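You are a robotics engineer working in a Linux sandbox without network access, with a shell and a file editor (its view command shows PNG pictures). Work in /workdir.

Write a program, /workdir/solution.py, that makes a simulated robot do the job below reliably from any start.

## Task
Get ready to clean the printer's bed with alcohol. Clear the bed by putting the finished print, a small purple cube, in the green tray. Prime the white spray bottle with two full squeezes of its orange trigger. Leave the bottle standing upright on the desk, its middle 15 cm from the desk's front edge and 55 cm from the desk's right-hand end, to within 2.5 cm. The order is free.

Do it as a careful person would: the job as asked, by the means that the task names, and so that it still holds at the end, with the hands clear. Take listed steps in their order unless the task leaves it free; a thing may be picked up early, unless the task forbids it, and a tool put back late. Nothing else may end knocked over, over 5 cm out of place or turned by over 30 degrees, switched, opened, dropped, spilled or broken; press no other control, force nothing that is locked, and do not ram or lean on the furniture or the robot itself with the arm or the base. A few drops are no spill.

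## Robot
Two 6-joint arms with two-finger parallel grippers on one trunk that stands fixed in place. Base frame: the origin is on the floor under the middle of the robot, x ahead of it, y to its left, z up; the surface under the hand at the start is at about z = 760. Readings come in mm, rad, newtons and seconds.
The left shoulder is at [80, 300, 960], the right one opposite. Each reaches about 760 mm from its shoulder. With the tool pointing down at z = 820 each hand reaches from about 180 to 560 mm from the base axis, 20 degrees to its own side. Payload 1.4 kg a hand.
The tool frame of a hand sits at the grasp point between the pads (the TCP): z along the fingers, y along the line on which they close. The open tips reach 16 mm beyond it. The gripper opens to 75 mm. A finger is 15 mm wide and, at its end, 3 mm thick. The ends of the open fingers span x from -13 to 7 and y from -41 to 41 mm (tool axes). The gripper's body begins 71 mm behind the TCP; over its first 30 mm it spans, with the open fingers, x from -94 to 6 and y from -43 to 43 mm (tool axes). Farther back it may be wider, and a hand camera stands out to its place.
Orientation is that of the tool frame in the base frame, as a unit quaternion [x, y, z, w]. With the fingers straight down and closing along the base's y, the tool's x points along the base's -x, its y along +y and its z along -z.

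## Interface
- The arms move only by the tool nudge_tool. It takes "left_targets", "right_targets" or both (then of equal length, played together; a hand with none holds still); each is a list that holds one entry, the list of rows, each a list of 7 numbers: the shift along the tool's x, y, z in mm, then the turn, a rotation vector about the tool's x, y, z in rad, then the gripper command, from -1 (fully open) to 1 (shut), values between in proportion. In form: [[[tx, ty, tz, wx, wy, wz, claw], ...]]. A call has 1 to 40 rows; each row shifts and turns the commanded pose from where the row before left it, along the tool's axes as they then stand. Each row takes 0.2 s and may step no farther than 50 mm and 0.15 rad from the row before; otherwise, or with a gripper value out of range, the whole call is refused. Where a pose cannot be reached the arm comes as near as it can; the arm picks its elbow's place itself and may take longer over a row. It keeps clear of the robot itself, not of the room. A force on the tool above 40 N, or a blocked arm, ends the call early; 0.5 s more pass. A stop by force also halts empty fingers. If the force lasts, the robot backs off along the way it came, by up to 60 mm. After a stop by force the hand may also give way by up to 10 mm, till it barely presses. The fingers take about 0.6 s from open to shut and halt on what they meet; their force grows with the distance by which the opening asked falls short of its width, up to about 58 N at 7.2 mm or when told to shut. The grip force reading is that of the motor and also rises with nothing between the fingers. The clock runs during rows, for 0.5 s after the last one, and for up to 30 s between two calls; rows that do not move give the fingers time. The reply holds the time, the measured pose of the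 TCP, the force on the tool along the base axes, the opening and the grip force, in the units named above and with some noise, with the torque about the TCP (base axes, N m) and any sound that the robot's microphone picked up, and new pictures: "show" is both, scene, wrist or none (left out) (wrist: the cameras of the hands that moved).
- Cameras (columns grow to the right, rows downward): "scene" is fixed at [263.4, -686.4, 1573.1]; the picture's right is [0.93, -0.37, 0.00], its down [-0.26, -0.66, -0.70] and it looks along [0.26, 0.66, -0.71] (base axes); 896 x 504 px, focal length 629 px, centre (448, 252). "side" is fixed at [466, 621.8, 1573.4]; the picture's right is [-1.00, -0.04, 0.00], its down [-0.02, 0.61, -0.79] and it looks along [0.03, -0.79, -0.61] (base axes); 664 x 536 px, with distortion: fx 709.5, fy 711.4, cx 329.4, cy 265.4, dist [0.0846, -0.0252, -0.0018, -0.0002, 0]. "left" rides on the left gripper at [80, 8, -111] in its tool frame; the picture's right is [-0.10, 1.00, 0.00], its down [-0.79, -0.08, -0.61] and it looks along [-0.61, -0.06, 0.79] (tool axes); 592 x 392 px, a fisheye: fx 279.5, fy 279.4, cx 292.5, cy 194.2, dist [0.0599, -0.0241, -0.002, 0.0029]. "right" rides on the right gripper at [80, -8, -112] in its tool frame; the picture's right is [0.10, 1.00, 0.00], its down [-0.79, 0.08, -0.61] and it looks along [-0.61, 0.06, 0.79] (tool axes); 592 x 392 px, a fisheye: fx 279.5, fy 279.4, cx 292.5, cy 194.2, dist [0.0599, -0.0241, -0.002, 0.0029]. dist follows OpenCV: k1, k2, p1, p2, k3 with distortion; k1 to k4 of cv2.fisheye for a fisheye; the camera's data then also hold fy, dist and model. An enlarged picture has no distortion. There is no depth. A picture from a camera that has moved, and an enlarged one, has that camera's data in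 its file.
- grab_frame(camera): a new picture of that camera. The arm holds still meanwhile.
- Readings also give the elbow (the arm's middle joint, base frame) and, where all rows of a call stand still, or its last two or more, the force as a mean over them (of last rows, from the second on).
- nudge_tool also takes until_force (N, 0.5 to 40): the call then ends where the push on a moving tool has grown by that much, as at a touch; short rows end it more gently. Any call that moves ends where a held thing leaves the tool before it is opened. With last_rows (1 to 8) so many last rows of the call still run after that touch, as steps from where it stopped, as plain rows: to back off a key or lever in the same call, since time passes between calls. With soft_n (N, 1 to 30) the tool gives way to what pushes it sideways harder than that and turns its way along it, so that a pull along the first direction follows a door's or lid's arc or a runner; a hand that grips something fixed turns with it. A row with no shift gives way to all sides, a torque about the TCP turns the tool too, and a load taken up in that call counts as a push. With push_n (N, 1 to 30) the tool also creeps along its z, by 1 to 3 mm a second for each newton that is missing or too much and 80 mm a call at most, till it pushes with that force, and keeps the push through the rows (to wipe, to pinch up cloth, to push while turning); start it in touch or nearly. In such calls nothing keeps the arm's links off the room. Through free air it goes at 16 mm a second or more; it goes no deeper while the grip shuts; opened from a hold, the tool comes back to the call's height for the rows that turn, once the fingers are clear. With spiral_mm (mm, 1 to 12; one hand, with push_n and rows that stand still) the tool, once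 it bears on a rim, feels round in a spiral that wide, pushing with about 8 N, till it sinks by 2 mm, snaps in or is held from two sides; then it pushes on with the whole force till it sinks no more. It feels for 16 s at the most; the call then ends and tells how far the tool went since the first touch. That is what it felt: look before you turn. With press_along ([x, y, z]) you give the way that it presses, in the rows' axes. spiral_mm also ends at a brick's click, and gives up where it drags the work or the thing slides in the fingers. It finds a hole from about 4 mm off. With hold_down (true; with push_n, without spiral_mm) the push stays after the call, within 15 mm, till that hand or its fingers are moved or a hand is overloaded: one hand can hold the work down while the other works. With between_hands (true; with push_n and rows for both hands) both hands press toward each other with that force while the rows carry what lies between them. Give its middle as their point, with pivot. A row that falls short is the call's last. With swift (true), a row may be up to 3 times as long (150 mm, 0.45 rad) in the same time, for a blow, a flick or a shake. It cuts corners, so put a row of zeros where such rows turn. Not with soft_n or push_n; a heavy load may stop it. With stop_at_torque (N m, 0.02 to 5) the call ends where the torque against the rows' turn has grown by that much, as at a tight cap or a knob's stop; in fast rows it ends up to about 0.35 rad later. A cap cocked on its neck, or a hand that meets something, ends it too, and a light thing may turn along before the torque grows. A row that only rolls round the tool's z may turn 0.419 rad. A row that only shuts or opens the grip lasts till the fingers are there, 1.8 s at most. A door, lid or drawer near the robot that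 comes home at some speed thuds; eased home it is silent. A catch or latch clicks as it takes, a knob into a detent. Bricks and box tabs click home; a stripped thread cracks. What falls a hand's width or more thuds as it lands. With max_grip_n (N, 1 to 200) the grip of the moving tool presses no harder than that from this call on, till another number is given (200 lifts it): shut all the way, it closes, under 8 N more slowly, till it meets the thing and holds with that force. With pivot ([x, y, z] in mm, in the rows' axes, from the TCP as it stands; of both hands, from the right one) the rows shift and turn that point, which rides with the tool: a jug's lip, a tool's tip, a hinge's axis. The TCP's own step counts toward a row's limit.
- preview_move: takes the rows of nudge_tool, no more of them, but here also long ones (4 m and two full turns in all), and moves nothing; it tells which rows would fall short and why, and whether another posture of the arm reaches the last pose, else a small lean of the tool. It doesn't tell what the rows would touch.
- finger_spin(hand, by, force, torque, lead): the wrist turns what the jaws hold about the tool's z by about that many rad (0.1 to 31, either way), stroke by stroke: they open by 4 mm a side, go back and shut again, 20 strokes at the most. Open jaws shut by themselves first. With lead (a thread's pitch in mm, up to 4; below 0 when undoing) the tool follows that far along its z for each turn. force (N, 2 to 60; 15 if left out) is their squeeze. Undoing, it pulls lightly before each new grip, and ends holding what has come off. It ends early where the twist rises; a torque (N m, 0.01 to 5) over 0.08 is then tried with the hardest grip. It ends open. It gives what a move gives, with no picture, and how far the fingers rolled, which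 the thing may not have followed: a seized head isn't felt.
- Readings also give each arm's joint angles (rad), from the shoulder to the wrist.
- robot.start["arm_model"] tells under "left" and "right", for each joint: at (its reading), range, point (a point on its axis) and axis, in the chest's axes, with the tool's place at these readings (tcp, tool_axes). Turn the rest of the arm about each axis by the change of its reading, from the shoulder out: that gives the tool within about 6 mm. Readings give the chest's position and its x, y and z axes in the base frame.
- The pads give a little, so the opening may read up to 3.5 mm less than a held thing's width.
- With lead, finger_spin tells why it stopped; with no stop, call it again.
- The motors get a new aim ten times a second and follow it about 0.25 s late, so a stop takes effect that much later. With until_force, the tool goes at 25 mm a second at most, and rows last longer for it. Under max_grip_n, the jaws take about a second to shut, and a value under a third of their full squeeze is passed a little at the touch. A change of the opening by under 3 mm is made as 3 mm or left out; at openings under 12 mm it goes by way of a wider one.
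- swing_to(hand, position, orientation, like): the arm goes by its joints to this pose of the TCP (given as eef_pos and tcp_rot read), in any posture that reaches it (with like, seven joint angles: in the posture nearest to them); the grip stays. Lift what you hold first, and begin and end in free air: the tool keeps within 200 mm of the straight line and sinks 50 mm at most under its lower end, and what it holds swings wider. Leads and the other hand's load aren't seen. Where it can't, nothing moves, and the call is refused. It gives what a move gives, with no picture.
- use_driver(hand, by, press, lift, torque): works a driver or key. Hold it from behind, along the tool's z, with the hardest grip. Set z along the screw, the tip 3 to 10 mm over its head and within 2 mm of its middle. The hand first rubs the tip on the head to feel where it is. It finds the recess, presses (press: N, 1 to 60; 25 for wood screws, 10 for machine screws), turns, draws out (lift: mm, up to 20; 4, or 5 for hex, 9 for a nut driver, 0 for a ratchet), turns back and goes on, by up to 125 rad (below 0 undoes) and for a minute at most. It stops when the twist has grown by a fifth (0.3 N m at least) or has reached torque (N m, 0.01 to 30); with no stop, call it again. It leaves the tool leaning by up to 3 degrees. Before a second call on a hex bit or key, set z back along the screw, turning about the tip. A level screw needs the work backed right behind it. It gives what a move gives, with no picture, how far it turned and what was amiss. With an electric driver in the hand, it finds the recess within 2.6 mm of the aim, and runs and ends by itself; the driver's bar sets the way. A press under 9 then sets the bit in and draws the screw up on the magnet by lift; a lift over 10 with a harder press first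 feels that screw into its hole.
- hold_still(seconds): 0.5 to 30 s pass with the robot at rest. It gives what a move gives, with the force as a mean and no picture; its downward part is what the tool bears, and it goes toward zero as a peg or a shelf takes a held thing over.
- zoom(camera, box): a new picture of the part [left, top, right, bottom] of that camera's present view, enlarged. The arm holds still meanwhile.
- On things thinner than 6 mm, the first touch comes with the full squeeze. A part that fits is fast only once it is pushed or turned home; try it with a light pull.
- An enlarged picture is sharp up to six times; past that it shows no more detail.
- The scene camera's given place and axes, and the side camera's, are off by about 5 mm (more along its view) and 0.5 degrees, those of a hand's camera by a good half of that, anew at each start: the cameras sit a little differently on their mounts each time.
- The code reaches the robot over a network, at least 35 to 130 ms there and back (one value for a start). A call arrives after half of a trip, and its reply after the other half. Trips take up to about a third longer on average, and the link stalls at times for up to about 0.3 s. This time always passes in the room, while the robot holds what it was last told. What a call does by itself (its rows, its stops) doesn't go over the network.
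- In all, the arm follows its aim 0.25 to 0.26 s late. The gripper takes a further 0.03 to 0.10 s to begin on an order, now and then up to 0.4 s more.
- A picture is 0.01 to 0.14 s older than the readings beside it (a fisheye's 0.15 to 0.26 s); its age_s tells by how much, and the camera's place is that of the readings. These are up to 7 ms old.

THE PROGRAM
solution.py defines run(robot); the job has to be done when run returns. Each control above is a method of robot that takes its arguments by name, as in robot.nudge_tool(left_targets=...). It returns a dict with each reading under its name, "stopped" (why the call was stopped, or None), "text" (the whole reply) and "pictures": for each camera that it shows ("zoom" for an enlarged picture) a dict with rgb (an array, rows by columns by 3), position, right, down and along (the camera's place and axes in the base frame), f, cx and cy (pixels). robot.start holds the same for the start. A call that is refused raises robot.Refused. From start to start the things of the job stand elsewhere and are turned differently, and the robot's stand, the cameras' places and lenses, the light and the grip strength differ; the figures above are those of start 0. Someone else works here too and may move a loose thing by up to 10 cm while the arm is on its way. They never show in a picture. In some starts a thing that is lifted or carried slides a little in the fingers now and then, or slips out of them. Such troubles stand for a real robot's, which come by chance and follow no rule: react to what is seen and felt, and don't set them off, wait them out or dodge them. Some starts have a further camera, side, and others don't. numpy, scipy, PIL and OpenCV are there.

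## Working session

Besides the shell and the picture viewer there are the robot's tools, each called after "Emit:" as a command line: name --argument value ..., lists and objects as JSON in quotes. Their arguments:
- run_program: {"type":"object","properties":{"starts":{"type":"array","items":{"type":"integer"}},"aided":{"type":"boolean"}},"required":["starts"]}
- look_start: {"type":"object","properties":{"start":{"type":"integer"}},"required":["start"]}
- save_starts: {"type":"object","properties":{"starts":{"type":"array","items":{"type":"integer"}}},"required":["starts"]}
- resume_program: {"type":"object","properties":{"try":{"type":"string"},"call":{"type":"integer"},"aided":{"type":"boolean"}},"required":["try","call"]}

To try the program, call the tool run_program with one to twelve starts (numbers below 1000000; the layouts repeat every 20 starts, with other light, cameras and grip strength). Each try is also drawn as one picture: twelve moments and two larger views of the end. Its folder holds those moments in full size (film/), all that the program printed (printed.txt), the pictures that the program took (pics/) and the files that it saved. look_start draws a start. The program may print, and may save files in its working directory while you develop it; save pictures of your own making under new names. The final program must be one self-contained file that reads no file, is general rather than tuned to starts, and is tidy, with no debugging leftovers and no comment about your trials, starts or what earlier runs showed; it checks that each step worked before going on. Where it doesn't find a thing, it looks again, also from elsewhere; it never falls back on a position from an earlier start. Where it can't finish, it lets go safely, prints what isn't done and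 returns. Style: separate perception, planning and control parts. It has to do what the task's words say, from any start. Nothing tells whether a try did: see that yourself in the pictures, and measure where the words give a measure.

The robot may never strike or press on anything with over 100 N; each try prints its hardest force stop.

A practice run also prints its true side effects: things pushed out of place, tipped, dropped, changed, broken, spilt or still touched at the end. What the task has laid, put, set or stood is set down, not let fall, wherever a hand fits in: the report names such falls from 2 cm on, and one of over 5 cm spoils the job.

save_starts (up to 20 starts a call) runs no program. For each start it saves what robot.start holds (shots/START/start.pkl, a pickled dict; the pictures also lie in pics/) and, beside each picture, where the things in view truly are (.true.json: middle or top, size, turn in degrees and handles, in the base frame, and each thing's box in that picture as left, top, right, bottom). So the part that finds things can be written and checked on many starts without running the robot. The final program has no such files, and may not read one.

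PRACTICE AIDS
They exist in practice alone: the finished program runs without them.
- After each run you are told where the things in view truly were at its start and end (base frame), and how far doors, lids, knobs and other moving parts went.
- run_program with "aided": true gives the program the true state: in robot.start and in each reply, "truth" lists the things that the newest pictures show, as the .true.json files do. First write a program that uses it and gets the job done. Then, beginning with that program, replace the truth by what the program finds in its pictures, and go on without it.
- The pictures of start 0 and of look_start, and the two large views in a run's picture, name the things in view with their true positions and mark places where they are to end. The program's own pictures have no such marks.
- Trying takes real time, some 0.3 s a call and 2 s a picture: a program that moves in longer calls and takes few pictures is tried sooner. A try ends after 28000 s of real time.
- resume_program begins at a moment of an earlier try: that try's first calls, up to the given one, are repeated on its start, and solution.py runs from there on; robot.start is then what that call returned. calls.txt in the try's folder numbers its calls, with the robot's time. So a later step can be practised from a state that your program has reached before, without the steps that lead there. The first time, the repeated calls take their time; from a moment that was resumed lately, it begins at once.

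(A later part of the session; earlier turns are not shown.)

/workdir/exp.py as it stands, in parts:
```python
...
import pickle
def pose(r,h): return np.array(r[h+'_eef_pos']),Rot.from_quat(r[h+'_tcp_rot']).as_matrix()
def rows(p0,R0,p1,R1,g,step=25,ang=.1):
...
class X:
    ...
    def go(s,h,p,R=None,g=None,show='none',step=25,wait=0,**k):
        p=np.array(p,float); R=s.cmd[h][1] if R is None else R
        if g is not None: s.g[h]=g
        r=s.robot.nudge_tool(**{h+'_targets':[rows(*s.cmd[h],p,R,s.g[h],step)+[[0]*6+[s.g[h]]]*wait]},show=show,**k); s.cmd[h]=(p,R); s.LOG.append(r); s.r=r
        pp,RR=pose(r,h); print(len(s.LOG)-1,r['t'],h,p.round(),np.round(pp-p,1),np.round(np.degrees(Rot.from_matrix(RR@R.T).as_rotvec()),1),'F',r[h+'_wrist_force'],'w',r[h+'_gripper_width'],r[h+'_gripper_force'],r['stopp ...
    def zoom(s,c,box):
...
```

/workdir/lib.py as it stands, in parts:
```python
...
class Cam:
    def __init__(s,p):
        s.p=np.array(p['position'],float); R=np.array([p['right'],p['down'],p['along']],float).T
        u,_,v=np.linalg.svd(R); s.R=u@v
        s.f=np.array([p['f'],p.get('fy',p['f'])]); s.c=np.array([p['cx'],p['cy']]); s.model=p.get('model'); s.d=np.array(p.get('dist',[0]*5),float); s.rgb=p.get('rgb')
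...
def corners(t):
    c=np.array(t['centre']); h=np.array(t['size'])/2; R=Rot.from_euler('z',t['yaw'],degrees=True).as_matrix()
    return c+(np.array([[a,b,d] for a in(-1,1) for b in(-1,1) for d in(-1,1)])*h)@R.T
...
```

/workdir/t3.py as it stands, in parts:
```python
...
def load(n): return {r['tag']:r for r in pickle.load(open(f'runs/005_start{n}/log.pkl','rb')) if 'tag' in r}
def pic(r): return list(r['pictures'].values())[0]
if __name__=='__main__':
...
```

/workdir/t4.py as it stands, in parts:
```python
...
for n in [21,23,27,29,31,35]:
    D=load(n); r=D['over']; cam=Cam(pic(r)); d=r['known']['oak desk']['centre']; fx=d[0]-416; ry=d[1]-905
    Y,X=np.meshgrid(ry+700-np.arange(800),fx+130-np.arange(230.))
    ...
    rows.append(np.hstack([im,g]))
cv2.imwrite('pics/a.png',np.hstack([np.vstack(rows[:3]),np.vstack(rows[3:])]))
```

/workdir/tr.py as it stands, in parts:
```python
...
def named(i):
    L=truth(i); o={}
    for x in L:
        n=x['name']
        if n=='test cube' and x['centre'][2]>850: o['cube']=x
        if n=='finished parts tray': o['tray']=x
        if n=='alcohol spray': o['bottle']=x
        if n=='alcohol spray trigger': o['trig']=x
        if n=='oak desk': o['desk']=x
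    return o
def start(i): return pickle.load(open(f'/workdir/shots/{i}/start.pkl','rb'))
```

```bash
cd /workdir; mkdir -p src; cat > src/a_head.py <<'E'
"""Clear the printer's bed, stand the spray bottle in its place and prime it.

Lengths are in mm and angles in rad, in the robot's base frame unless stated.
The parts below are: shapes, perception, planning, control and the job itself.
"""
import itertools
from dataclasses import dataclass, field, replace

import cv2
import numpy as np
from scipy import ndimage
from scipy.spatial import ConvexHull
from scipy.spatial.transform import Rotation

DEG = np.pi / 180
UP = np.array([0.0, 0.0, 1.0])

DESK_Z = 760.0
GOAL_FROM_FRONT, GOAL_FROM_RIGHT, GOAL_TOLERANCE = 150.0, 550.0, 25.0
SQUEEZES = 2


class Trouble(Exception):
    """A step cannot be carried on."""


# =============================================================================
# Shapes: the sizes of the things and of the hand, as convex parts
# =============================================================================

def turn(vector):
    return cv2.Rodrigues(np.asarray(vector, float))[0]


def turn_vector(matrix):
    return Rotation.from_matrix(matrix).as_rotvec()


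def unit(vectors):
    return vectors / (np.linalg.norm(vectors, axis=-1, keepdims=True) + 1e-12)


def wrap(angle, period=2 * np.pi):
    return (angle + period / 2) % period - period / 2


def grid(*axes):
    return np.stack(np.meshgrid(*axes, indexing="ij"), -1).reshape(-1, len(axes)).astype(float)


def lathe(*rings):
    """Corners of an upright body from its rings (height, half length, half width)."""
    a = np.linspace(0, 2 * np.pi, 24, endpoint=False)
    return np.vstack([np.c_[rx * np.cos(a), ry * np.sin(a), np.full(24, z)] for z, rx, ry in rings])


def plate(profile, half_width):
    """Corners of a plate from its profile in x and z."""
    return np.array([(x, side * half_width, z) for x, z in profile for side in (-1, 1)], float)


def rounded_box(half_x, half_y, radius, low, high):
    a = np.linspace(0, np.pi / 2, 4)
    arc = np.c_[half_x - radius + radius * np.cos(a), half_y - radius + radius * np.sin(a)]
    return np.array([(sx * x, sy * y, z) for x, y in arc for sx, sy, z in grid((-1, 1), (-1, 1), (low, high))])


class Part:
    """A convex piece of one colour. Its weight says how far its outline is trusted."""

    def __init__(self, corners, colour=None, weight=1.0):
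        self.corners, self.colour, self.weight = np.asarray(corners, float), colour, weight
        self.planes = np.unique(ConvexHull(self.corners).equations.round(6), axis=0)

    def entry(self, eye, rays, pad=0.0):
        """How far each ray runs before it enters the part; infinite where it misses."""
        slope = rays @ self.planes[:, :3].T + 1e-12
        reach = (pad - self.planes[:, 3] - self.planes[:, :3] @ eye) / slope
        near = np.where(slope < 0, reach, 0).max(-1)
        far = np.where(slope > 0, reach, np.inf).min(-1)
        return np.where(near < far, near, np.inf)

    def rim(self, eye, spacing):
        """Points along the outline as seen from the eye, and their outward normals."""
        axis = unit(self.corners.mean(0) - eye)
        first = unit(np.cross(axis, [0.36, 0.48, 0.8]))
        seen = (self.corners - eye) @ np.c_[first, np.cross(axis, first), axis]
        flat = 1000 * seen[:, :2] / np.maximum(seen[:, 2:], 1.0)
        order = cv2.convexHull(flat.astype(np.float32), returnPoints=False).ravel()
        starts = self.corners[order]
        sides = np.roll(starts, -1, 0) - starts
        normals = unit(np.cross(sides, starts - eye))
        normals *= -np.sign(normals @ axis)[:, None]
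        lengths = np.linalg.norm(np.cross(sides, unit(starts + sides / 2 - eye)), axis=1)
        ends = np.cumsum(lengths)
        along = np.arange(spacing / 2, ends[-1], spacing)
        side = np.searchsorted(ends, along)
        share = 1 - (ends[side] - along) / lengths[side]
        return starts[side] + share[:, None] * sides[side], normals[side]


@dataclass(frozen=True)
class Shape:
    parts: tuple
    spacing: float

    def outline(self, eye):
        """Visible outline points in the shape's own frame: places, normals, colours, weights."""
        found = []
        for part in self.parts:
            if not part.weight:
                continue
            points, normals = part.rim(eye, self.spacing)
            rays = unit(points + 0.8 * normals - eye)
            ranges = np.linalg.norm(points - eye, axis=1)
            keep = np.ones(len(points), bool)
            for other in self.parts:
                if other is not part:
                    entry = other.entry(eye, rays)
                    keep &= np.isinf(entry) if other.colour == part.colour else entry > ranges - 1
            count = keep.sum()
            found.append((points[keep], normals[keep], np.full(count, part.colour), np.full(count, part.weight)))
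        return [np.concatenate(column) for column in zip(*found)]


@dataclass(frozen=True)
class Thing:
    """A shape standing upright: the middle of its foot, its turn, and how well it matched."""
    shape: Shape
    place: np.ndarray
    yaw: float = 0.0
    match: float = 0.0

    @property
    def axes(self):
        return turn(self.yaw * UP)

    def to_world(self, points):
        return self.place + np.asarray(points, float) @ self.axes.T

    def to_own(self, points):
        return (np.asarray(points, float) - self.place) @ self.axes


PURPLE, GREEN, ORANGE, WHITE, WOOD, DARK = range(6)

CUBE_SIZE = 20.0
CUBE = Shape((Part(grid((-10, 10), (-10, 10), (0, CUBE_SIZE)), PURPLE),), 1.2)

TRAY_HALF, TRAY_RIM, TRAY_FLOOR, TRAY_WALL = np.array([100.0, 85.0]), 30.0, 4.0, 4.0
TRAY = Shape((Part(rounded_box(*TRAY_HALF, 8, 0, TRAY_RIM), GREEN),), 5.0)

BED_HALF, BED_Z = np.array([120.0, 117.5]), DESK_Z + 148
BED = Shape((Part(grid((-BED_HALF[0], BED_HALF[0]), (-BED_HALF[1], BED_HALF[1]), (-1, 0)), DARK),), 6.0)

# The bottle's x runs from its axis toward the nozzle.
BOTTLE_HEIGHT, BOTTLE_MIDDLE = 225.0, np.array([5.0, 0.0, 0.0])
COLLAR_RADIUS, COLLAR_Z = 16.0, 172.0
TRIGGER_PIVOT, TRIGGER_FRONT, TRIGGER_STROKE = np.array([37.0, 0.0, 203.0]), 47.5, 20 * DEG
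BOTTLE_BODY = (
    Part(lathe((162, 16, 16), (182, 16, 16)), ORANGE),
    Part(lathe((182, 10.5, 10.5), (195, 10.5, 10.5)), ORANGE),
    Part(plate([(45, 204), (59.5, 204), (59.5, 220), (45, 220)], 7), ORANGE),
    Part(plate([(-14, 193), (20, 195), (45, 201), (45, 222), (42, 225), (-18, 225), (-28, 219)], 11), WHITE, 0.5),
    Part(plate([(-38, 186), (-34, 183), (-14, 193), (-28, 219)], 11), WHITE, 0.5),
    Part(lathe((135, 13.5, 13.5), (162, 13.5, 13.5)), WHITE, 0.5),
    Part(lathe((0, 36, 23), (6, 40, 26), (80, 40, 26), (95, 37, 24), (139, 13.5, 13.5)), WHITE, 0.5),
)
TRIGGER = (
    plate([(33, 201), (42, 201), (47.5, 174), (39, 174)], 5.5),
    plate([(39, 174), (47.5, 174), (45, 153), (37.5, 153)], 5.5),
)


def trigger_parts(pulled):
    swing = turn([0, pulled, 0])
    return tuple(Part(TRIGGER_PIVOT + (piece - TRIGGER_PIVOT) @ swing.T, ORANGE) for piece in TRIGGER)


BOTTLE = Shape(BOTTLE_BODY + trigger_parts(0.0), 2.5)

FULL_OPENING = 75.0
CAMERA_IN_TOOL, CAMERA_TILT = np.array([80.0, 0.0, -111.0]), 37.7 * DEG
# Sections of a finger in the tool's frame: z, the x of its slanted edge, its thickness.
FINGER_SECTIONS = ((16, -5.5, 3), (-12, -30, 7), (-33, -50, 16), (-45, -65, 22), (-55, -95, 27), (-72, -95, 27))
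FINGER_BACK = 6.5


def hand_parts(opening):
    """The fingers and the gripper's body in the tool's frame."""
    parts = [Part(grid((-97, 6), (-48, 48), (-100, -68))), Part(grid((-73, -15), (-29, 29), (-200, -100)))]
    for side in (-1, 1):
        for sections in (FINGER_SECTIONS[:3], FINGER_SECTIONS[2:]):
            parts.append(Part([(x, side * (opening / 2 + y), z) for z, edge, thick in sections
                               for x in (FINGER_BACK, edge) for y in (0, thick)]))
    return parts


E
cat > src/b_percep.py <<'E'
# =============================================================================
# Perception: find the things in pictures by fitting their outlines
# =============================================================================

@dataclass(frozen=True)
class PoseError:
    """How a camera or hand truly lies against its reading: a turn about its pivot and a shift."""
    twist: np.ndarray = field(default_factory=lambda: np.zeros(3))
    shift: np.ndarray = field(default_factory=lambda: np.zeros(3))


class View:
    """A picture with its camera model. A hand's camera also gives the tool's pose and opening."""

    def __init__(self, picture, tool=None, opening=None, error=None):
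        self.rgb = picture["rgb"].astype(np.float32)
        self.size = np.array(self.rgb.shape[1::-1])
        self.origin = np.array(picture["position"], float)
        self.axes = Rotation.from_matrix(np.c_[picture["right"], picture["down"], picture["along"]]).as_matrix()
        self.focal = np.array([picture["f"], picture.get("fy", picture["f"])], float)
        self.centre = np.array([picture["cx"], picture["cy"]], float) - PIXEL_MIDDLE
        self.fisheye = picture.get("model") == "fisheye"
        self.dist = np.array(picture.get("dist", np.zeros(5)), float)
        self.tool, self.opening, self.error = tool, opening, error or PoseError()
        self.pivot = self.origin if tool is None else tool[0]
        self.doubt = 0.5 * DEG if tool is None else 3.5 * DEG
        self.maps = colour_maps(self.rgb)

    @property
    def eye(self):
        return self.pivot + self.error.shift + turn(self.error.twist) @ (self.origin - self.pivot)

    def project(self, points, error=None):
        error = error or self.error
        seen = ((points - self.pivot - error.shift) @ turn(error.twist) + self.pivot - self.origin) @ self.axes
        if self.fisheye:
            across = np.hypot(seen[..., :1], seen[..., 1:2]) + 1e-9
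            angle = np.minimum(np.arctan2(across, seen[..., 2:]), 1.6)
            flat = seen[..., :2] / across * angle * self._stretch(angle ** 2)
        else:
            flat = np.clip(seen[..., :2] / np.maximum(seen[..., 2:], 1e-3), -9, 9)
            flat = flat * self._stretch(np.minimum((flat ** 2).sum(-1, keepdims=True), 1.5))
        return flat * self.focal + self.centre

    def _stretch(self, square):
        terms = self.dist if self.fisheye else self.dist[[0, 1, 4]]
        return np.polyval(np.r_[terms[::-1], 1], square)

    def rays(self, pixels):
        flat = (np.asarray(pixels, float) - self.centre) / self.focal
        bent = np.linalg.norm(flat, axis=-1, keepdims=True) + 1e-9
        straight = bent
        for _ in range(10):
            straight = bent / self._stretch(straight ** 2)
        angle = straight if self.fisheye else np.arctan(straight)
        seen = np.concatenate([flat / bent * np.sin(angle), np.cos(angle)], -1)
        return seen @ (turn(self.error.twist) @ self.axes).T

    def on_level(self, pixels, height):
        """Where the pixels' rays meet a level plane."""
        rays = self.rays(pixels)
        return self.eye + rays * (height - self.eye[2]) / np.minimum(rays[..., 2:], -1e-3)

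    def in_frame(self, pixels, border=2):
        inside = ((pixels >= border) & (pixels < self.size - 1 - border)).all(-1)
        if self.fisheye:
            inside &= np.linalg.norm((pixels - self.centre) / self.focal, axis=-1) < 1.08
        return inside

    def shows(self, points):
        """Whether the points lie in the picture and not behind the camera's own hand."""
        shown = self.in_frame(self.project(points))
        if self.tool is not None:
            place, axes = self.tool
            rays = unit(points - self.eye) @ turn(self.error.twist) @ axes
            for part in hand_parts(self.opening):
                shown &= np.isinf(part.entry((self.origin - place) @ axes, rays, pad=2.5))
        return shown

    def scale(self, point):
        """Pixels per mm at that point."""
        ray = unit(point - self.eye)
        first = unit(np.cross(ray, [0.36, 0.48, 0.8]))
        steps = self.project(point + np.array([first, np.cross(ray, first)])) - self.project(point)
        return float(np.linalg.norm(steps, axis=1).mean())

    def colour_at(self, pixels, colours):
        cols, rows = np.moveaxis(np.clip(np.rint(pixels), 0, self.size - 1).astype(int), -1, 0)
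        return self.maps[colours, rows, cols]

    def rgb_at(self, pixels):
        spots = pixels.reshape(len(pixels), -1, 2).astype(np.float32)
        values = cv2.remap(self.rgb, spots, None, cv2.INTER_LINEAR, borderMode=cv2.BORDER_REPLICATE)
        return values.reshape(*pixels.shape[:-1], 3)


PIXEL_MIDDLE = 0.5


def likeness(rgb):
    """How much each colour shows, from log ratios so that the light's strength drops out.

    A step of about one is a plain edge of that colour.
    """
    r, g, b = np.moveaxis(np.log(rgb + 10), -1, 0)
    return np.stack([
        np.clip(np.minimum(r - g, 0.6 * (b - g)), 0.02, 0.3) / 0.2,
        np.clip(g - np.maximum(r, b), -0.05, 0.3) / 0.25,
        np.clip(np.minimum(r - b, 4 * (r - g) + 0.2), 0.2, 1.8) / 0.5,
        np.minimum(np.minimum(r, g), b) / 0.4,
        (r + g) / 0.4,
        -np.maximum(r, g) / 0.5,
    ])


def colour_maps(rgb):
    return likeness(cv2.GaussianBlur(rgb, (0, 0), 0.8))


def visible_outline(view, thing):
    points, normals, colours, weights = thing.shape.outline(thing.to_own(view.eye))
    shown = view.shows(thing.to_world(points))
    return points[shown], normals[shown], colours[shown], weights[shown], weights.sum()


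def contrast(view, thing, places, gap):
    """For each place, how well the thing's outline there parts its colours from the surround."""
    points, normals, colours, weights = thing.shape.outline(thing.to_own(view.eye))
    sides = np.stack([points - gap * normals, points + gap * normals]) @ thing.axes.T
    pixels = view.project(np.asarray(places)[:, None, None] + sides)
    values = view.colour_at(pixels, colours)
    steps = np.clip(values[:, 0] - values[:, 1], -0.5, 1) * view.in_frame(pixels).all(1)
    return steps @ weights / weights.sum()


def trace_edges(view, points, normals, colours, reach):
    """Search across the outline for its edge. Gives pixels, pixel normals and edge strengths."""
    pixels = view.project(points)
    along = unit(view.project(points + 0.3 * unit(np.cross(normals, points - view.eye))) - pixels)
    across = along[:, ::-1] * [1, -1]
    across *= np.sign(((view.project(points + 0.3 * normals) - pixels) * across).sum(1))[:, None]
    step = max(0.5, reach / 24)
    offsets = step * np.arange(-np.ceil(reach / step) - 6, np.ceil(reach / step) + 7)
    lanes = pixels[:, None, None] + offsets[:, None, None] * across[:, None, None]
    lanes = lanes + np.array([-1.2, 0, 1.2])[:, None] * along[:, None, None]
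    rgb = view.rgb_at(lanes).mean(2)
    rows = np.arange(len(points))
    fall = -ndimage.gaussian_filter1d(likeness(rgb)[colours, rows], 2.2, axis=1, order=1, mode="nearest") * 5.5
    fall *= view.in_frame(lanes[:, :, 1], 1)
    best = 6 + np.argmax((fall * (1 - 0.5 * (offsets / reach) ** 2))[:, 6:-6], axis=1)
    near = best[:, None] + np.arange(-4, 5)
    change = np.gradient(rgb, axis=1)[rows[:, None], near]
    pull = np.maximum((change * change.sum(1, keepdims=True)).sum(-1), 0) ** 2 + 1e-9
    found = (offsets[near] * pull).sum(1) / pull.sum(1)
    return pixels + found[:, None] * across, across, fall[rows, best]


def solve_robustly(residuals, start, prior, doubt, weights, width):
    """Gauss-Newton with Cauchy weights on the residuals and a Gaussian prior on the values."""
    values = start.copy()
    for _ in range(6):
        now = residuals(values)
        slopes = np.array([(residuals(values + 1e-3 * d * e) - now) / 1e-3
                           for d, e in zip(doubt, np.eye(len(values)))]).T
        trust = weights / (1 + (now / width) ** 2) / (2 * width) ** 2
        normal = slopes.T @ (trust[:, None] * slopes) + np.eye(len(values))
        values -= doubt * np.linalg.solve(normal, slopes.T @ (trust * now) + (values - prior) / doubt)
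    return values


def fit(view, things, reach, shift_doubt=6.0):
    """Fit the things' places and turns, and the view's pose error, to the edges within reach (mm).

    The things keep their heights, so an error of height goes to the view.
    """
    values = np.concatenate([view.error.twist, view.error.shift] + [[*t.place[:2], t.yaw] for t in things])
    prior = values.copy()
    doubt = np.concatenate([[view.doubt] * 3, [0.1, 0.1, shift_doubt]] + [t.shape.doubt for t in things])
    scales = [view.scale(view.on_level(view.size / 2, DESK_Z) if t.shape is DESK else t.place + 10 * UP) for t in things]

    def posed(trial):
        return [replace(t, place=np.r_[x, y, t.place[2]], yaw=yaw)
                for t, (x, y, yaw) in zip(things, trial[6:].reshape(-1, 3))]

    def residuals(trial):
        world = np.vstack([t.to_world(own) for t, own in zip(posed(trial), samples)])
        return ((view.project(world, PoseError(trial[:3], trial[3:6])) - targets) * across).sum(1)

    for share in (1, 0.7, 0.45, 0.25, 0.12, 0.06):
        samples, traced, totals = [], [], []
        for thing, scale in zip(posed(values), scales):
            points, normals, colours, weights, total = visible_outline(view, thing)
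            if len(points) < 8:
                return [replace(t, match=0.0) for t in things]
            pixels = max(3.0, reach * share * scale)
            found, normal, strength = trace_edges(view, thing.to_world(points), normals @ thing.axes.T, colours, pixels)
            samples.append(points)
            totals.append(max(weights.sum(), 0.5 * total))
            traced.append((found, normal, weights * np.clip(strength / 0.4 - 0.25, 0, 1),
                           np.full(len(points), max(0.7, pixels / 5, 0.35 * scale))))
        targets, across, weights, widths = (np.concatenate(column) for column in zip(*traced))
        values = solve_robustly(residuals, values, prior, doubt, weights, widths)
        view.error = PoseError(values[:3], values[3:6])
    hits = np.split(weights * (np.abs(residuals(values)) < 2 * widths), np.cumsum([len(s) for s in samples])[:-1])
    return [replace(t, match=float(hit.sum() / total)) for t, hit, total in zip(posed(values), hits, totals)]


E
python3 - <<'E'
s=open('/workdir/src/a_head.py').read()
s=s.replace('''    parts: tuple
    spacing: float
''','''    parts: tuple
    spacing: float
    doubt: tuple = (30.0, 30.0, 20 * DEG)
''')
s=s.replace('''PURPLE, GREEN, ORANGE, WHITE, WOOD, DARK = range(6)
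''','''class DeskShape(Shape):
    """The front edge and the right-hand end of the desk's top, from their corner."""

    def outline(self, eye):
        front, end = np.arange(10, 900, self.spacing), np.arange(10, 330, self.spacing)
        points = np.vstack([grid([0], front, [0]), grid(end, [0], [0])])
        sides = np.repeat([[0.0, 1, 0], [-1, 0, 0]], [len(front), len(end)], axis=0)
        return points, unit(np.cross(points - eye, sides)) * -1, np.full(len(points), WOOD), np.ones(len(points))


PURPLE, GREEN, ORANGE, WHITE, WOOD, DARK = range(6)

DESK = DeskShape((), 6.0, (30.0, 30.0, 0.7 * DEG))
''')
open('/workdir/src/a_head.py','w').write(s)
E
cat > dev.py <<'E'
import glob,pickle,sys,types
def build(parts='ab'):
    return ''.join(open(f).read() for f in sorted(glob.glob('/workdir/src/*.py')) if f.split('/')[-1][0] in parts)
open('/workdir/built.py','w').write(build('abcde'))
from built import *
def load(n,run='005'): return {r['tag']:r for r in pickle.load(open(f'/workdir/runs/{run}_start{n}/log.pkl','rb')) if 'tag' in r}
def hview(D,tag):
    r=D[tag]; b=D[tag.replace('_z','')]; h=list(b['pictures'])[0]
    return View(list(r['pictures'].values())[0],(np.array(b[h+'_eef_pos']),Rotation.from_quat(b[h+'_tcp_rot']).as_matrix()),b[h+'_gripper_width'])
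def tthing(k,what):
    if what=='cube': t=k['test cube']; return Thing(CUBE,np.array(t['centre'])-[0,0,10],t['yaw']*DEG)
    if what=='tray': t=k['finished parts tray']; return Thing(TRAY,np.array(t['centre'])-[0,0,15],t['yaw']*DEG)
    if what=='desk': t=k['oak desk']; return Thing(DESK,np.array(t['centre'])+[-416,-905,380.],0)
    if what=='bed': t=k['oak desk']; return Thing(BED,np.array(t['centre'])+[-35,-594,528.],0)
    if what=='bottle':
        t=k['alcohol spray']; a=t['yaw']*DEG; return Thing(BOTTLE,np.r_[t['centre'][0]+9.5*np.cos(a),t['centre'][1]+9.5*np.sin(a),760.],a-np.pi)
def draw(v,things,k=1,flip=True):
    im=cv2.resize(v.rgb[...,::-1].astype(np.uint8),None,fx=k,fy=k,interpolation=cv2.INTER_CUBIC)
    for t in things:
        if t is None: continue
        p=visible_outline(v,t)[0]
        for u in v.project(t.to_world(p)): cv2.circle(im,tuple(np.rint((u+.5)*k-.5).astype(int)),1,(255,255,0),-1)
    return im[::-1,::-1].copy() if flip and v.tool is not None else im
def es(v): return f'tw {np.round(v.error.twist/DEG,1)} sh {np.round(v.error.shift,1)}'
def ts(t,T): return f'{np.round(t.place-T.place,1)} yaw {wrap(t.yaw-T.yaw)/DEG:.1f} m {t.match:.2f}'
def tile(ims,nx,h):
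    ims=[cv2.resize(i,(int(i.shape[1]*h/i.shape[0]),h),interpolation=cv2.INTER_AREA) for i in ims]
    rows=[np.hstack(ims[i:i+nx]) for i in range(0,len(ims),nx)]; W=max(r.shape[1] for r in rows)
    return np.vstack([np.pad(r,((0,0),(0,W-r.shape[1]),(0,0))) for r in rows])
E
cat > t5.py <<'E'
from dev import *
import time
ims=[]
for n in [21,23,27,29,31,35]:
    D=load(n)
    for tag in ['bottle0','bottle1_z','bottle2_z']:
        v=hview(D,tag); T=tthing(D[tag]['known'],'bottle'); t0=time.time()
        P=T.place+grid(np.arange(-15,16,5),np.arange(-21,22,3),np.arange(-30,16,3)); sc=contrast(v,T,P,3); b=P[sc.argmax()]
        v.error=PoseError(np.zeros(3),np.array([0,0,760-b[2]])); t=replace(T,place=np.r_[b[:2],760])
        t,=fit(v,[t],8,15); print(n,tag,round(sc.max(),2),ts(t,T),es(v),round(time.time()-t0,1))
        if n in(21,29): ims.append(draw(v,[t],2 if tag=='bottle0' else 1))
cv2.imwrite('pics/a.png',tile(ims,3,550))
E
python3 t5.py
```

```text
Traceback (most recent call last):
  File "/workdir/t5.py", line 7, in <module>
    v=hview(D,tag); T=tthing(D[tag]['known'],'bottle'); t0=time.time()
  File "/workdir/dev.py", line 9, in hview
    return View(list(r['pictures'].values())[0],(np.array(b[h+'_eef_pos']),Rotation.from_quat(b[h+'_tcp_rot']).as_matrix()),b[h+'_gripper_width'])
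                                                          ~^^^^^^^^^^^^^^
KeyError: 'left_eef_pos'
```

View /workdir/pics/a.png

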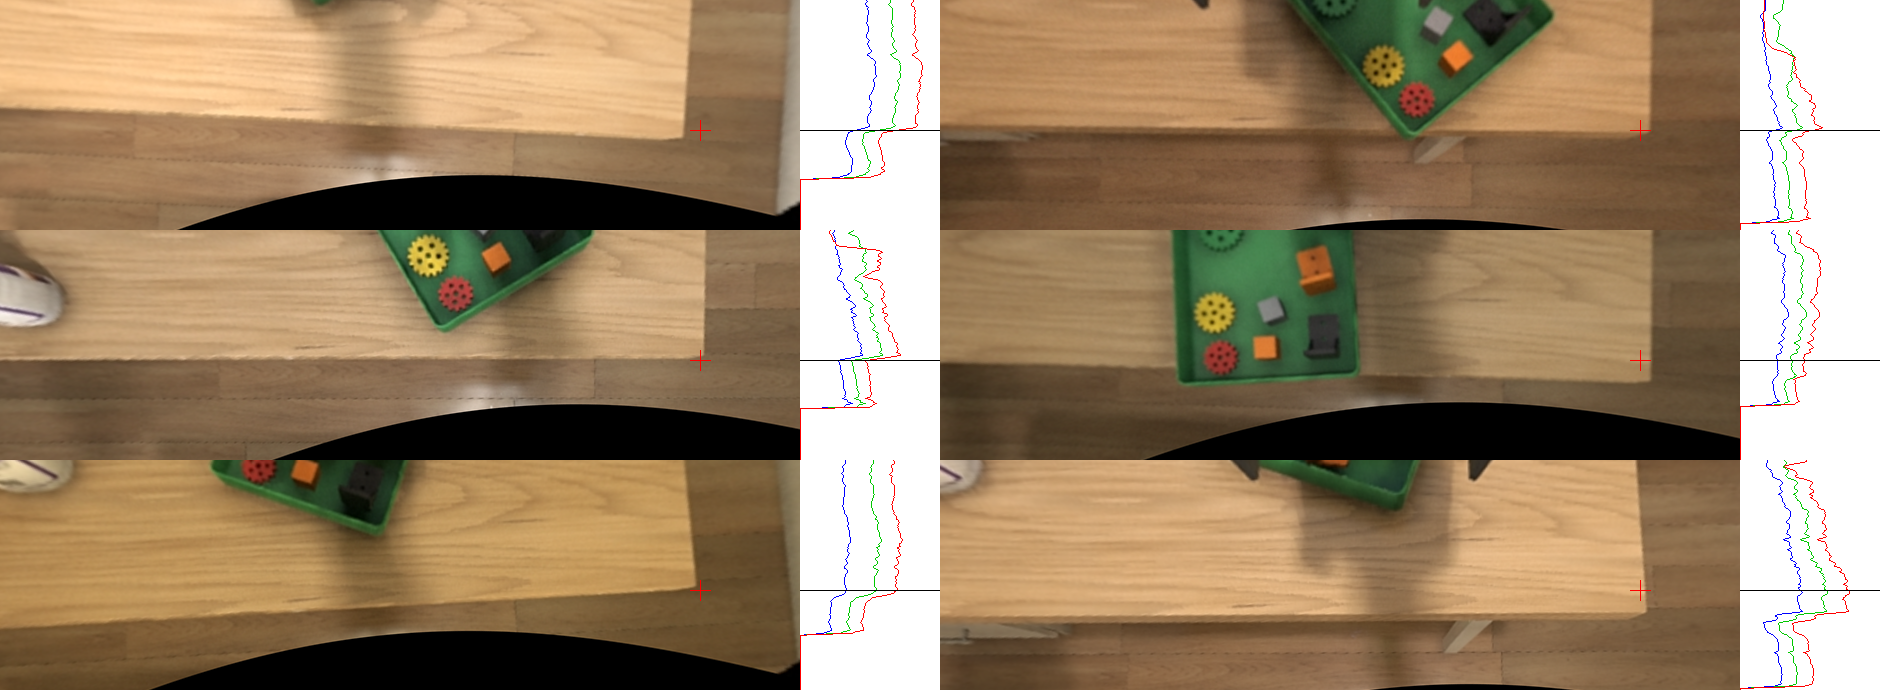

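```bash
cd /workdir; python3 - <<'E'
s=open('dev.py').read()
a=s.index('def load'); b=s.index('def hview')
s=s[:a]+'''def load(n,run='005'):
    D={}; last=None
    for r in pickle.load(open(f'/workdir/runs/{run}_start{n}/log.pkl','rb')):
        if 'left_eef_pos' in r: last=r
        if 'tag' in r: D[r['tag']]={**last,**r}
    return D
'''+s[b:]
open('dev.py','w').write(s)
E
python3 t5.py
```

```text
21 bottle0 0.87 [11.6  9.2  0. ] yaw -1.8 m 0.85 tw [-0.4 -2.2  0.1] sh [-0.  -0.   4.6] 0.6
21 bottle1_z 0.58 [10.7  3.6  0. ] yaw -1.4 m 0.81 tw [ 1.  -2.5  0. ] sh [ 0.  -0.   8.1] 0.4
21 bottle2_z 0.57 [9.9 3.2 0. ] yaw -2.2 m 0.87 tw [ 0.7 -2.5  0.1] sh [ 0.  -0.  10.3] 0.4
23 bottle0 0.81 [10.1 -1.4  0. ] yaw -1.5 m 0.81 tw [-1.8 -3.4  0.1] sh [ -0.    0.  -22.7] 0.5
23 bottle1_z 0.63 [-4.4  1.1  0. ] yaw -3.6 m 0.72 tw [-0.2 -0.8  0.1] sh [ -0.   -0.  -11.1] 0.4
23 bottle2_z 0.56 [-4.7  0.8  0. ] yaw -1.0 m 0.74 tw [-0.1 -0.1  0. ] sh [ 0.  -0.  -8.7] 0.4
27 bottle0 0.76 [ -0.2 -11.9   0. ] yaw -3.9 m 0.72 tw [-2.3 -0.2  0.2] sh [-0.  0. -3.] 0.5
27 bottle1_z 0.56 [-7.3 -0.8  0. ] yaw -2.0 m 0.84 tw [-3.7 -0.9  0. ] sh [-0.  -0.   1.9] 0.4
27 bottle2_z 0.57 [-9.6 -2.5  0. ] yaw -0.0 m 0.84 tw [-2.3 -3.3 -0. ] sh [ 0.  -0.  -0.2] 0.4
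29 bottle0 0.81 [ 9.7 -8.6  0. ] yaw -5.9 m 0.80 tw [2.5 1.4 0. ] sh [ 0. -0. -8.] 0.4
29 bottle1_z 0.61 [-2.6 -5.9  0. ] yaw -2.6 m 0.86 tw [2.7 1.2 0.1] sh [ -0.    0.  -10.9] 0.4
29 bottle2_z 0.58 [-5.4 -5.9  0. ] yaw -1.0 m 0.90 tw [2.3 1.5 0. ] sh [ 0.  -0.  -7.3] 0.4
31 bottle0 0.77 [ 3.  -6.2  0. ] yaw -13.5 m 0.78 tw [ 0.3 -4.7  0.4] sh [ -0.    0.  -22.1] 0.4
31 bottle1_z 0.61 [-7.9 -3.1  0. ] yaw -2.4 m 0.82 tw [ 2.6 -0.   0.1] sh [ 0.   0.  -8.9] 0.4
31 bottle2_z 0.64 [-9.8 -3.4  0. ] yaw -0.9 m 0.86 tw [ 2.5 -0.2  0. ] sh [ 0.   0.  -7.5] 0.3
35 bottle0 0.77 [14.   2.5  0. ] yaw -0.5 m 0.81 tw [ 2.1 -0.6 -0.1] sh [ 0.  -0.  -1.5] 0.4
35 bottle1_z 0.62 [ 3.9 -2.3  0. ] yaw -1.6 m 0.87 tw [ 3.3 -0.6  0.1] sh [ 0.   0.  -3.2] 0.4
35 bottle2_z 0.58 [ 1.9 -1.5  0. ] yaw -0.2 m 0.91 tw [ 3.1 -0.8  0. ] sh [ 0.   0.  -0.7] 0.3
```

View /workdir/pics/a.png

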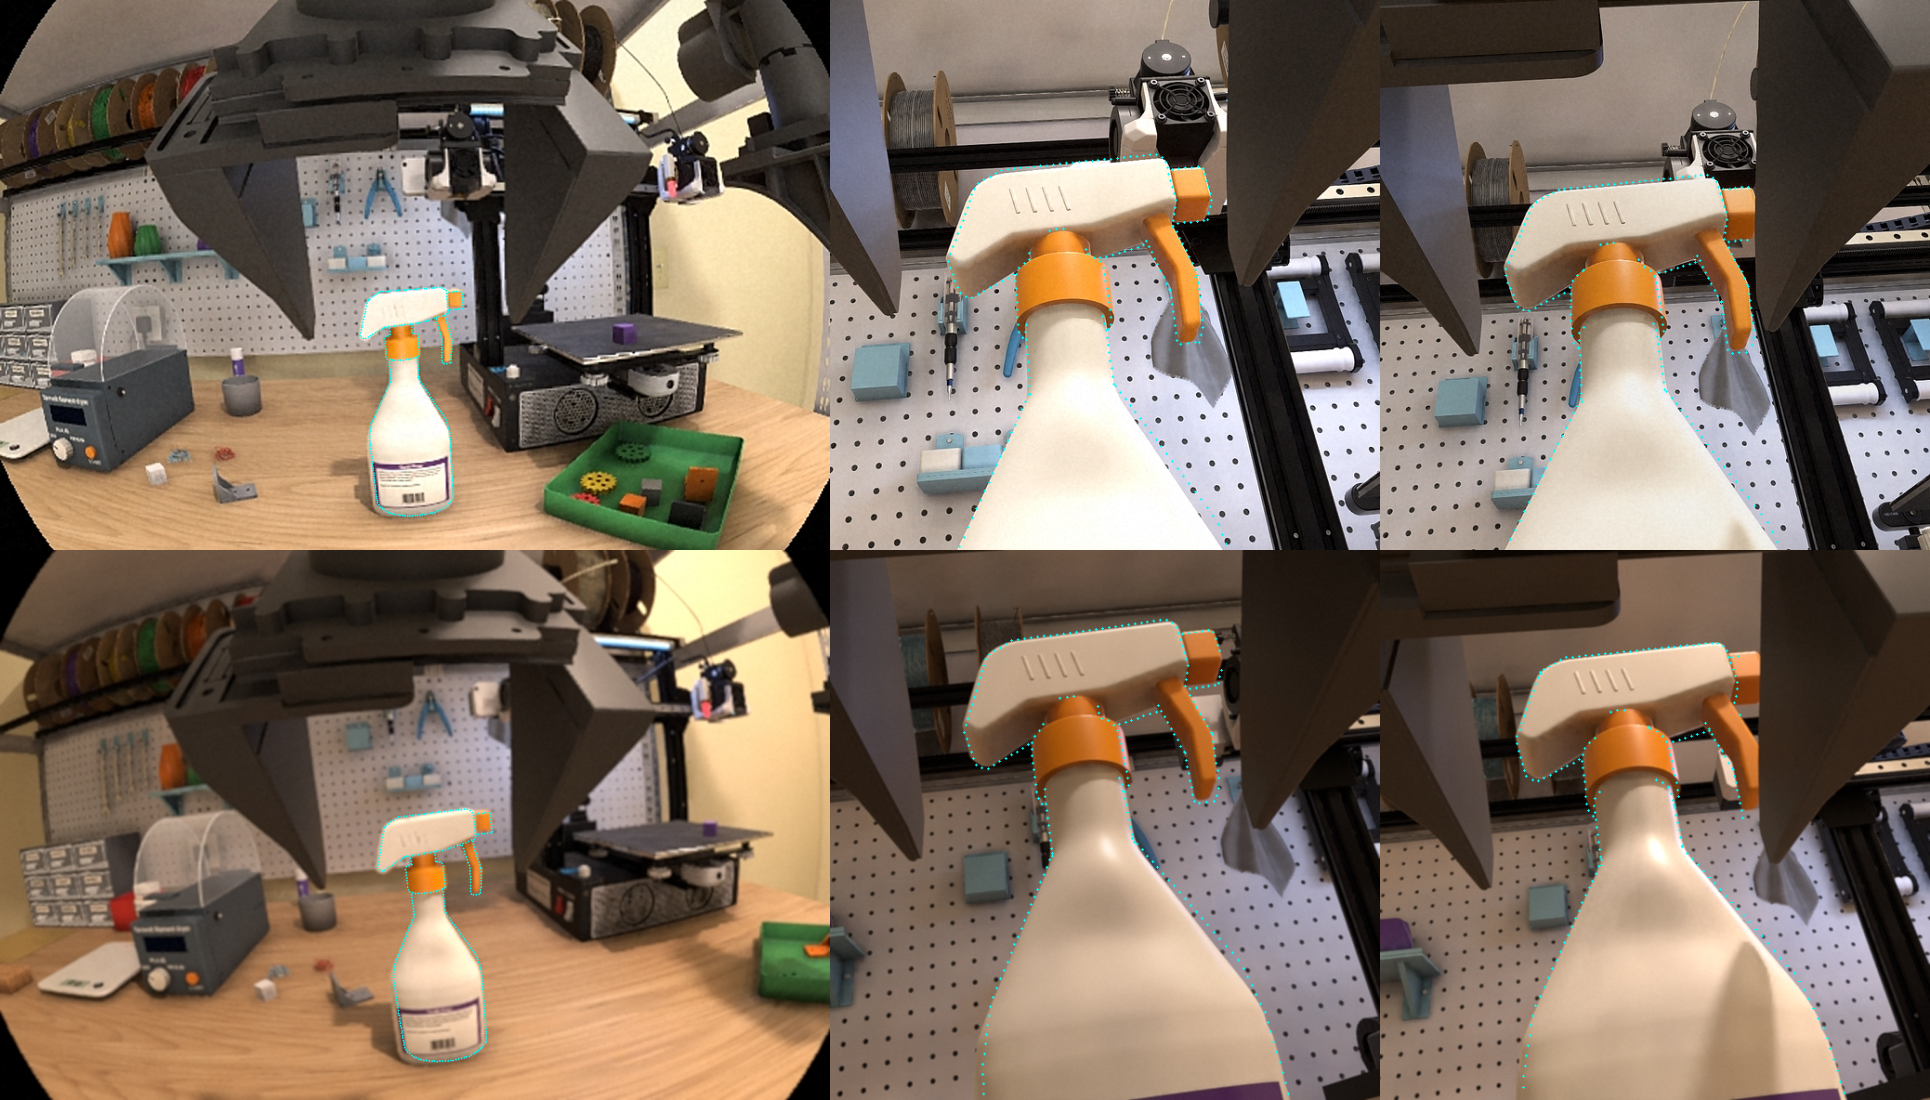

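```bash
cd /workdir; cat > t6.py <<'E'
from dev import *
P=dict(cr=16,c0=162,c1=181,sr=10.5,n0=45,n1=59.5,nz0=204,nz1=220,nw=7,hw=11,
 ha=-14,haz=193,hb=20,hbz=195,hcz=201,hf=45,hfz=222,hg=42,hh=-18,hi=-28,hiz=219,ta=-38,taz=186,tb=-34,tbz=183,
 nr=13.5,ncx=0,b0x=-3,b0a=36,b0b=23,b1x=-3,b1a=40,b1b=26,b2z=80,b2x=-3,b2a=41,b2b=26,b3z=95,b3x=-3,b3a=37,b3b=24,b4z=139,
 t0=33,t1=42,t2=47.5,t3=39,tkz=174,t4=45,t5=37.5,ttz=153,tw=5.5)
def lat(*rings):
    a=np.linspace(0,2*np.pi,24,endpoint=False)
    return np.vstack([np.c_[cx+rx*np.cos(a),ry*np.sin(a),np.full(24,z)] for z,cx,rx,ry in rings])
def verts(P):
    g=types.SimpleNamespace(**P)
    return [lat((g.c0,0,g.cr,g.cr),(g.c1,0,g.cr,g.cr)),lat((g.c1,0,g.sr,g.sr),(g.hbz,0,g.sr,g.sr)),
     plate([(g.hf,g.nz0),(g.n1,g.nz0),(g.n1,g.nz1),(g.hf,g.nz1)],g.nw),
     plate([(g.ha,g.haz),(g.hb,g.hbz),(g.hf,g.hcz),(g.hf,g.hfz),(g.hg,225),(g.hh,225),(g.hi,g.hiz)],g.hw),
     plate([(g.ta,g.taz),(g.tb,g.tbz),(g.ha,g.haz),(g.hi,g.hiz)],g.hw),
     lat((g.b4z-4,g.ncx,g.nr,g.nr),(g.c0,g.ncx,g.nr,g.nr)),
     lat((0,g.b0x,g.b0a,g.b0b),(6,g.b1x,g.b1a,g.b1b),(g.b2z,g.b2x,g.b2a,g.b2b),(g.b3z,g.b3x,g.b3a,g.b3b),(g.b4z,g.ncx,g.nr,g.nr)),
     plate([(g.t0,201),(g.t1,201),(g.t2,g.tkz),(g.t3,g.tkz)],g.tw),plate([(g.t3,g.tkz),(g.t2,g.tkz),(g.t4,g.ttz),(g.t5,g.ttz)],g.tw)]
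COL=[ORANGE]*3+[WHITE]*4+[ORANGE]*2
def shape(P,code=False): return Shape(tuple(Part(v,c,(i+1) if code else (1 if c==ORANGE else .5)) for i,(v,c) in enumerate(zip(verts(P),COL))),2.)
V=[]
def add(v,T,rng):
    Q=T.place+grid(np.arange(-15,16,5),np.arange(-21,22,3),rng); sc=contrast(v,T,Q,3); b=Q[sc.argmax()]
    v.error=PoseError(np.zeros(3),np.array([0,0,760-b[2]])); V.append([v,replace(T,place=np.r_[b[:2],760],shape=replace(BOTTLE,doubt=(30,30,3*DEG)))])
for n in [21,23,27,29,31,35]:
    D=load(n)
    for tag in ['bottle0','bottle0_z','bottle1_z','bottle2_z']: add(hview(D,tag),tthing(D[tag]['known'],'bottle'),np.arange(-30,16,3))
L=pickle.load(open('runs/002_start12/log.pkl','rb')); T=Thing(BOTTLE,np.array([628,130.5,760]),-np.pi/2)
for i in (1,2,3,4): add(View(L[i]['pictures']['zoom']),T,np.arange(-15,16,3))
names=list(P); P0=dict(P)
for it in range(7):
    S=replace(shape(P),doubt=(30,30,3*DEG)); Sc=shape(P,True); V0=verts(P); dV=[verts({**P,k:P[k]+.1}) for k in names]
    H=np.eye(len(names))/3**2; g=np.array([P0[k]-P[k] for k in names])/3**2; ms=[]
    for e in V:
        v,t=e; t,=fit(v,[replace(t,shape=S,yaw=-np.pi/2)],6 if it<2 else 3,15); e[1]=t; ms.append(t.match)
        pts,nr,col,idx,_=visible_outline(v,replace(t,shape=Sc)); idx=idx.astype(int)-1
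        W=t.to_world(pts); sc=v.scale(t.place+150*UP); f,ac,st=trace_edges(v,W,nr@t.axes.T,col,max(3,(4 if it<3 else 2.5)*sc))
        u=v.project(W); k=((v.project(W+.1*nr@t.axes.T)-u)*ac).sum(1)/.1; r=((f-u)*ac).sum(1)/k
        J=np.zeros((len(pts),len(names)))
        for p in range(len(V0)):
            m=idx==p
            if not m.any(): continue
            # displacement of the sample = interpolation of the two supporting corners
            h=nr[m]@V0[p].T; h-=h.max(1,keepdims=True); dist=np.linalg.norm(pts[m][:,None]-V0[p],axis=2); w=(h>-.05)/(dist+.1); w/=w.sum(1,keepdims=True)
            for j in range(len(names)): J[m,j]=(w*(nr[m]@((dV[j][p]-V0[p])/.1).T)).sum(1)
        Jp=np.c_[nr,np.cross(pts-[0,0,150],nr)]; w=np.clip(st/.4-.25,0,1)/(1+(r/(1.2 if it<3 else .6))**2)*min(1,sc/2.5)**2
        A=Jp.T@(w[:,None]*Jp)+np.diag([.01,.01,.01,1/(3*DEG)**2,1/(3*DEG)**2,1/(3*DEG)**2]); B=J.T@(w[:,None]*Jp)
        H+=J.T@(w[:,None]*J)-B@np.linalg.solve(A,B.T); g+=J.T@(w*r)-B@np.linalg.solve(A,Jp.T@(w*r))
    d=np.linalg.solve(H,g)
    for k,x in zip(names,d): P[k]+=x*.8
    print(it,np.mean(ms).round(3),np.abs(d).max().round(2))
print({k:round(float(x),1) for k,x in P.items()})
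cv2.imwrite('pics/a.png',tile([draw(V[i][0],[V[i][1]]) for i in(1,14,24,26,25,27)],3,500))
E
python3 t6.py
```

```text
0 0.776 4.09
1 0.874 2.77
2 0.888 1.85
3 0.893 0.74
4 0.893 0.57
5 0.892 0.41
6 0.893 0.24
{'cr': 16.5, 'c0': 164.2, 'c1': 182.0, 'sr': 10.9, 'n0': 45.0, 'n1': 59.0, 'nz0': 207.1, 'nz1': 220.9, 'nw': 7.7, 'hw': 10.9, 'ha': -16.5, 'haz': 193.0, 'hb': 12.0, 'hbz': 194.9, 'hcz': 204.1, 'hf': 45.1, 'hfz': 223.4, 'hg': 43.8, 'hh': -18.1, 'hi': -29.1, 'hiz': 219.7, 'ta': -39.4, 'taz': 188.2, 'tb': -34.1, 'tbz': 182.7, 'nr': 13.9, 'ncx': -0.7, 'b0x': -3.0, 'b0a': 34.1, 'b0b': 24.5, 'b1x': -4.2, 'b1a': 42.2, 'b1b': 26.8, 'b2z': 79.4, 'b2x': -2.4, 'b2a': 41.5, 'b2b': 26.8, 'b3z': 90.8, 'b3x': -2.7, 'b3a': 38.0, 'b3b': 24.8, 'b4z': 137.9, 't0': 31.9, 't1': 41.4, 't2': 47.0, 't3': 40.9, 'tkz': 174.8, 't4': 43.4, 't5': 38.7, 'ttz': 156.2, 'tw': 6.5}
```

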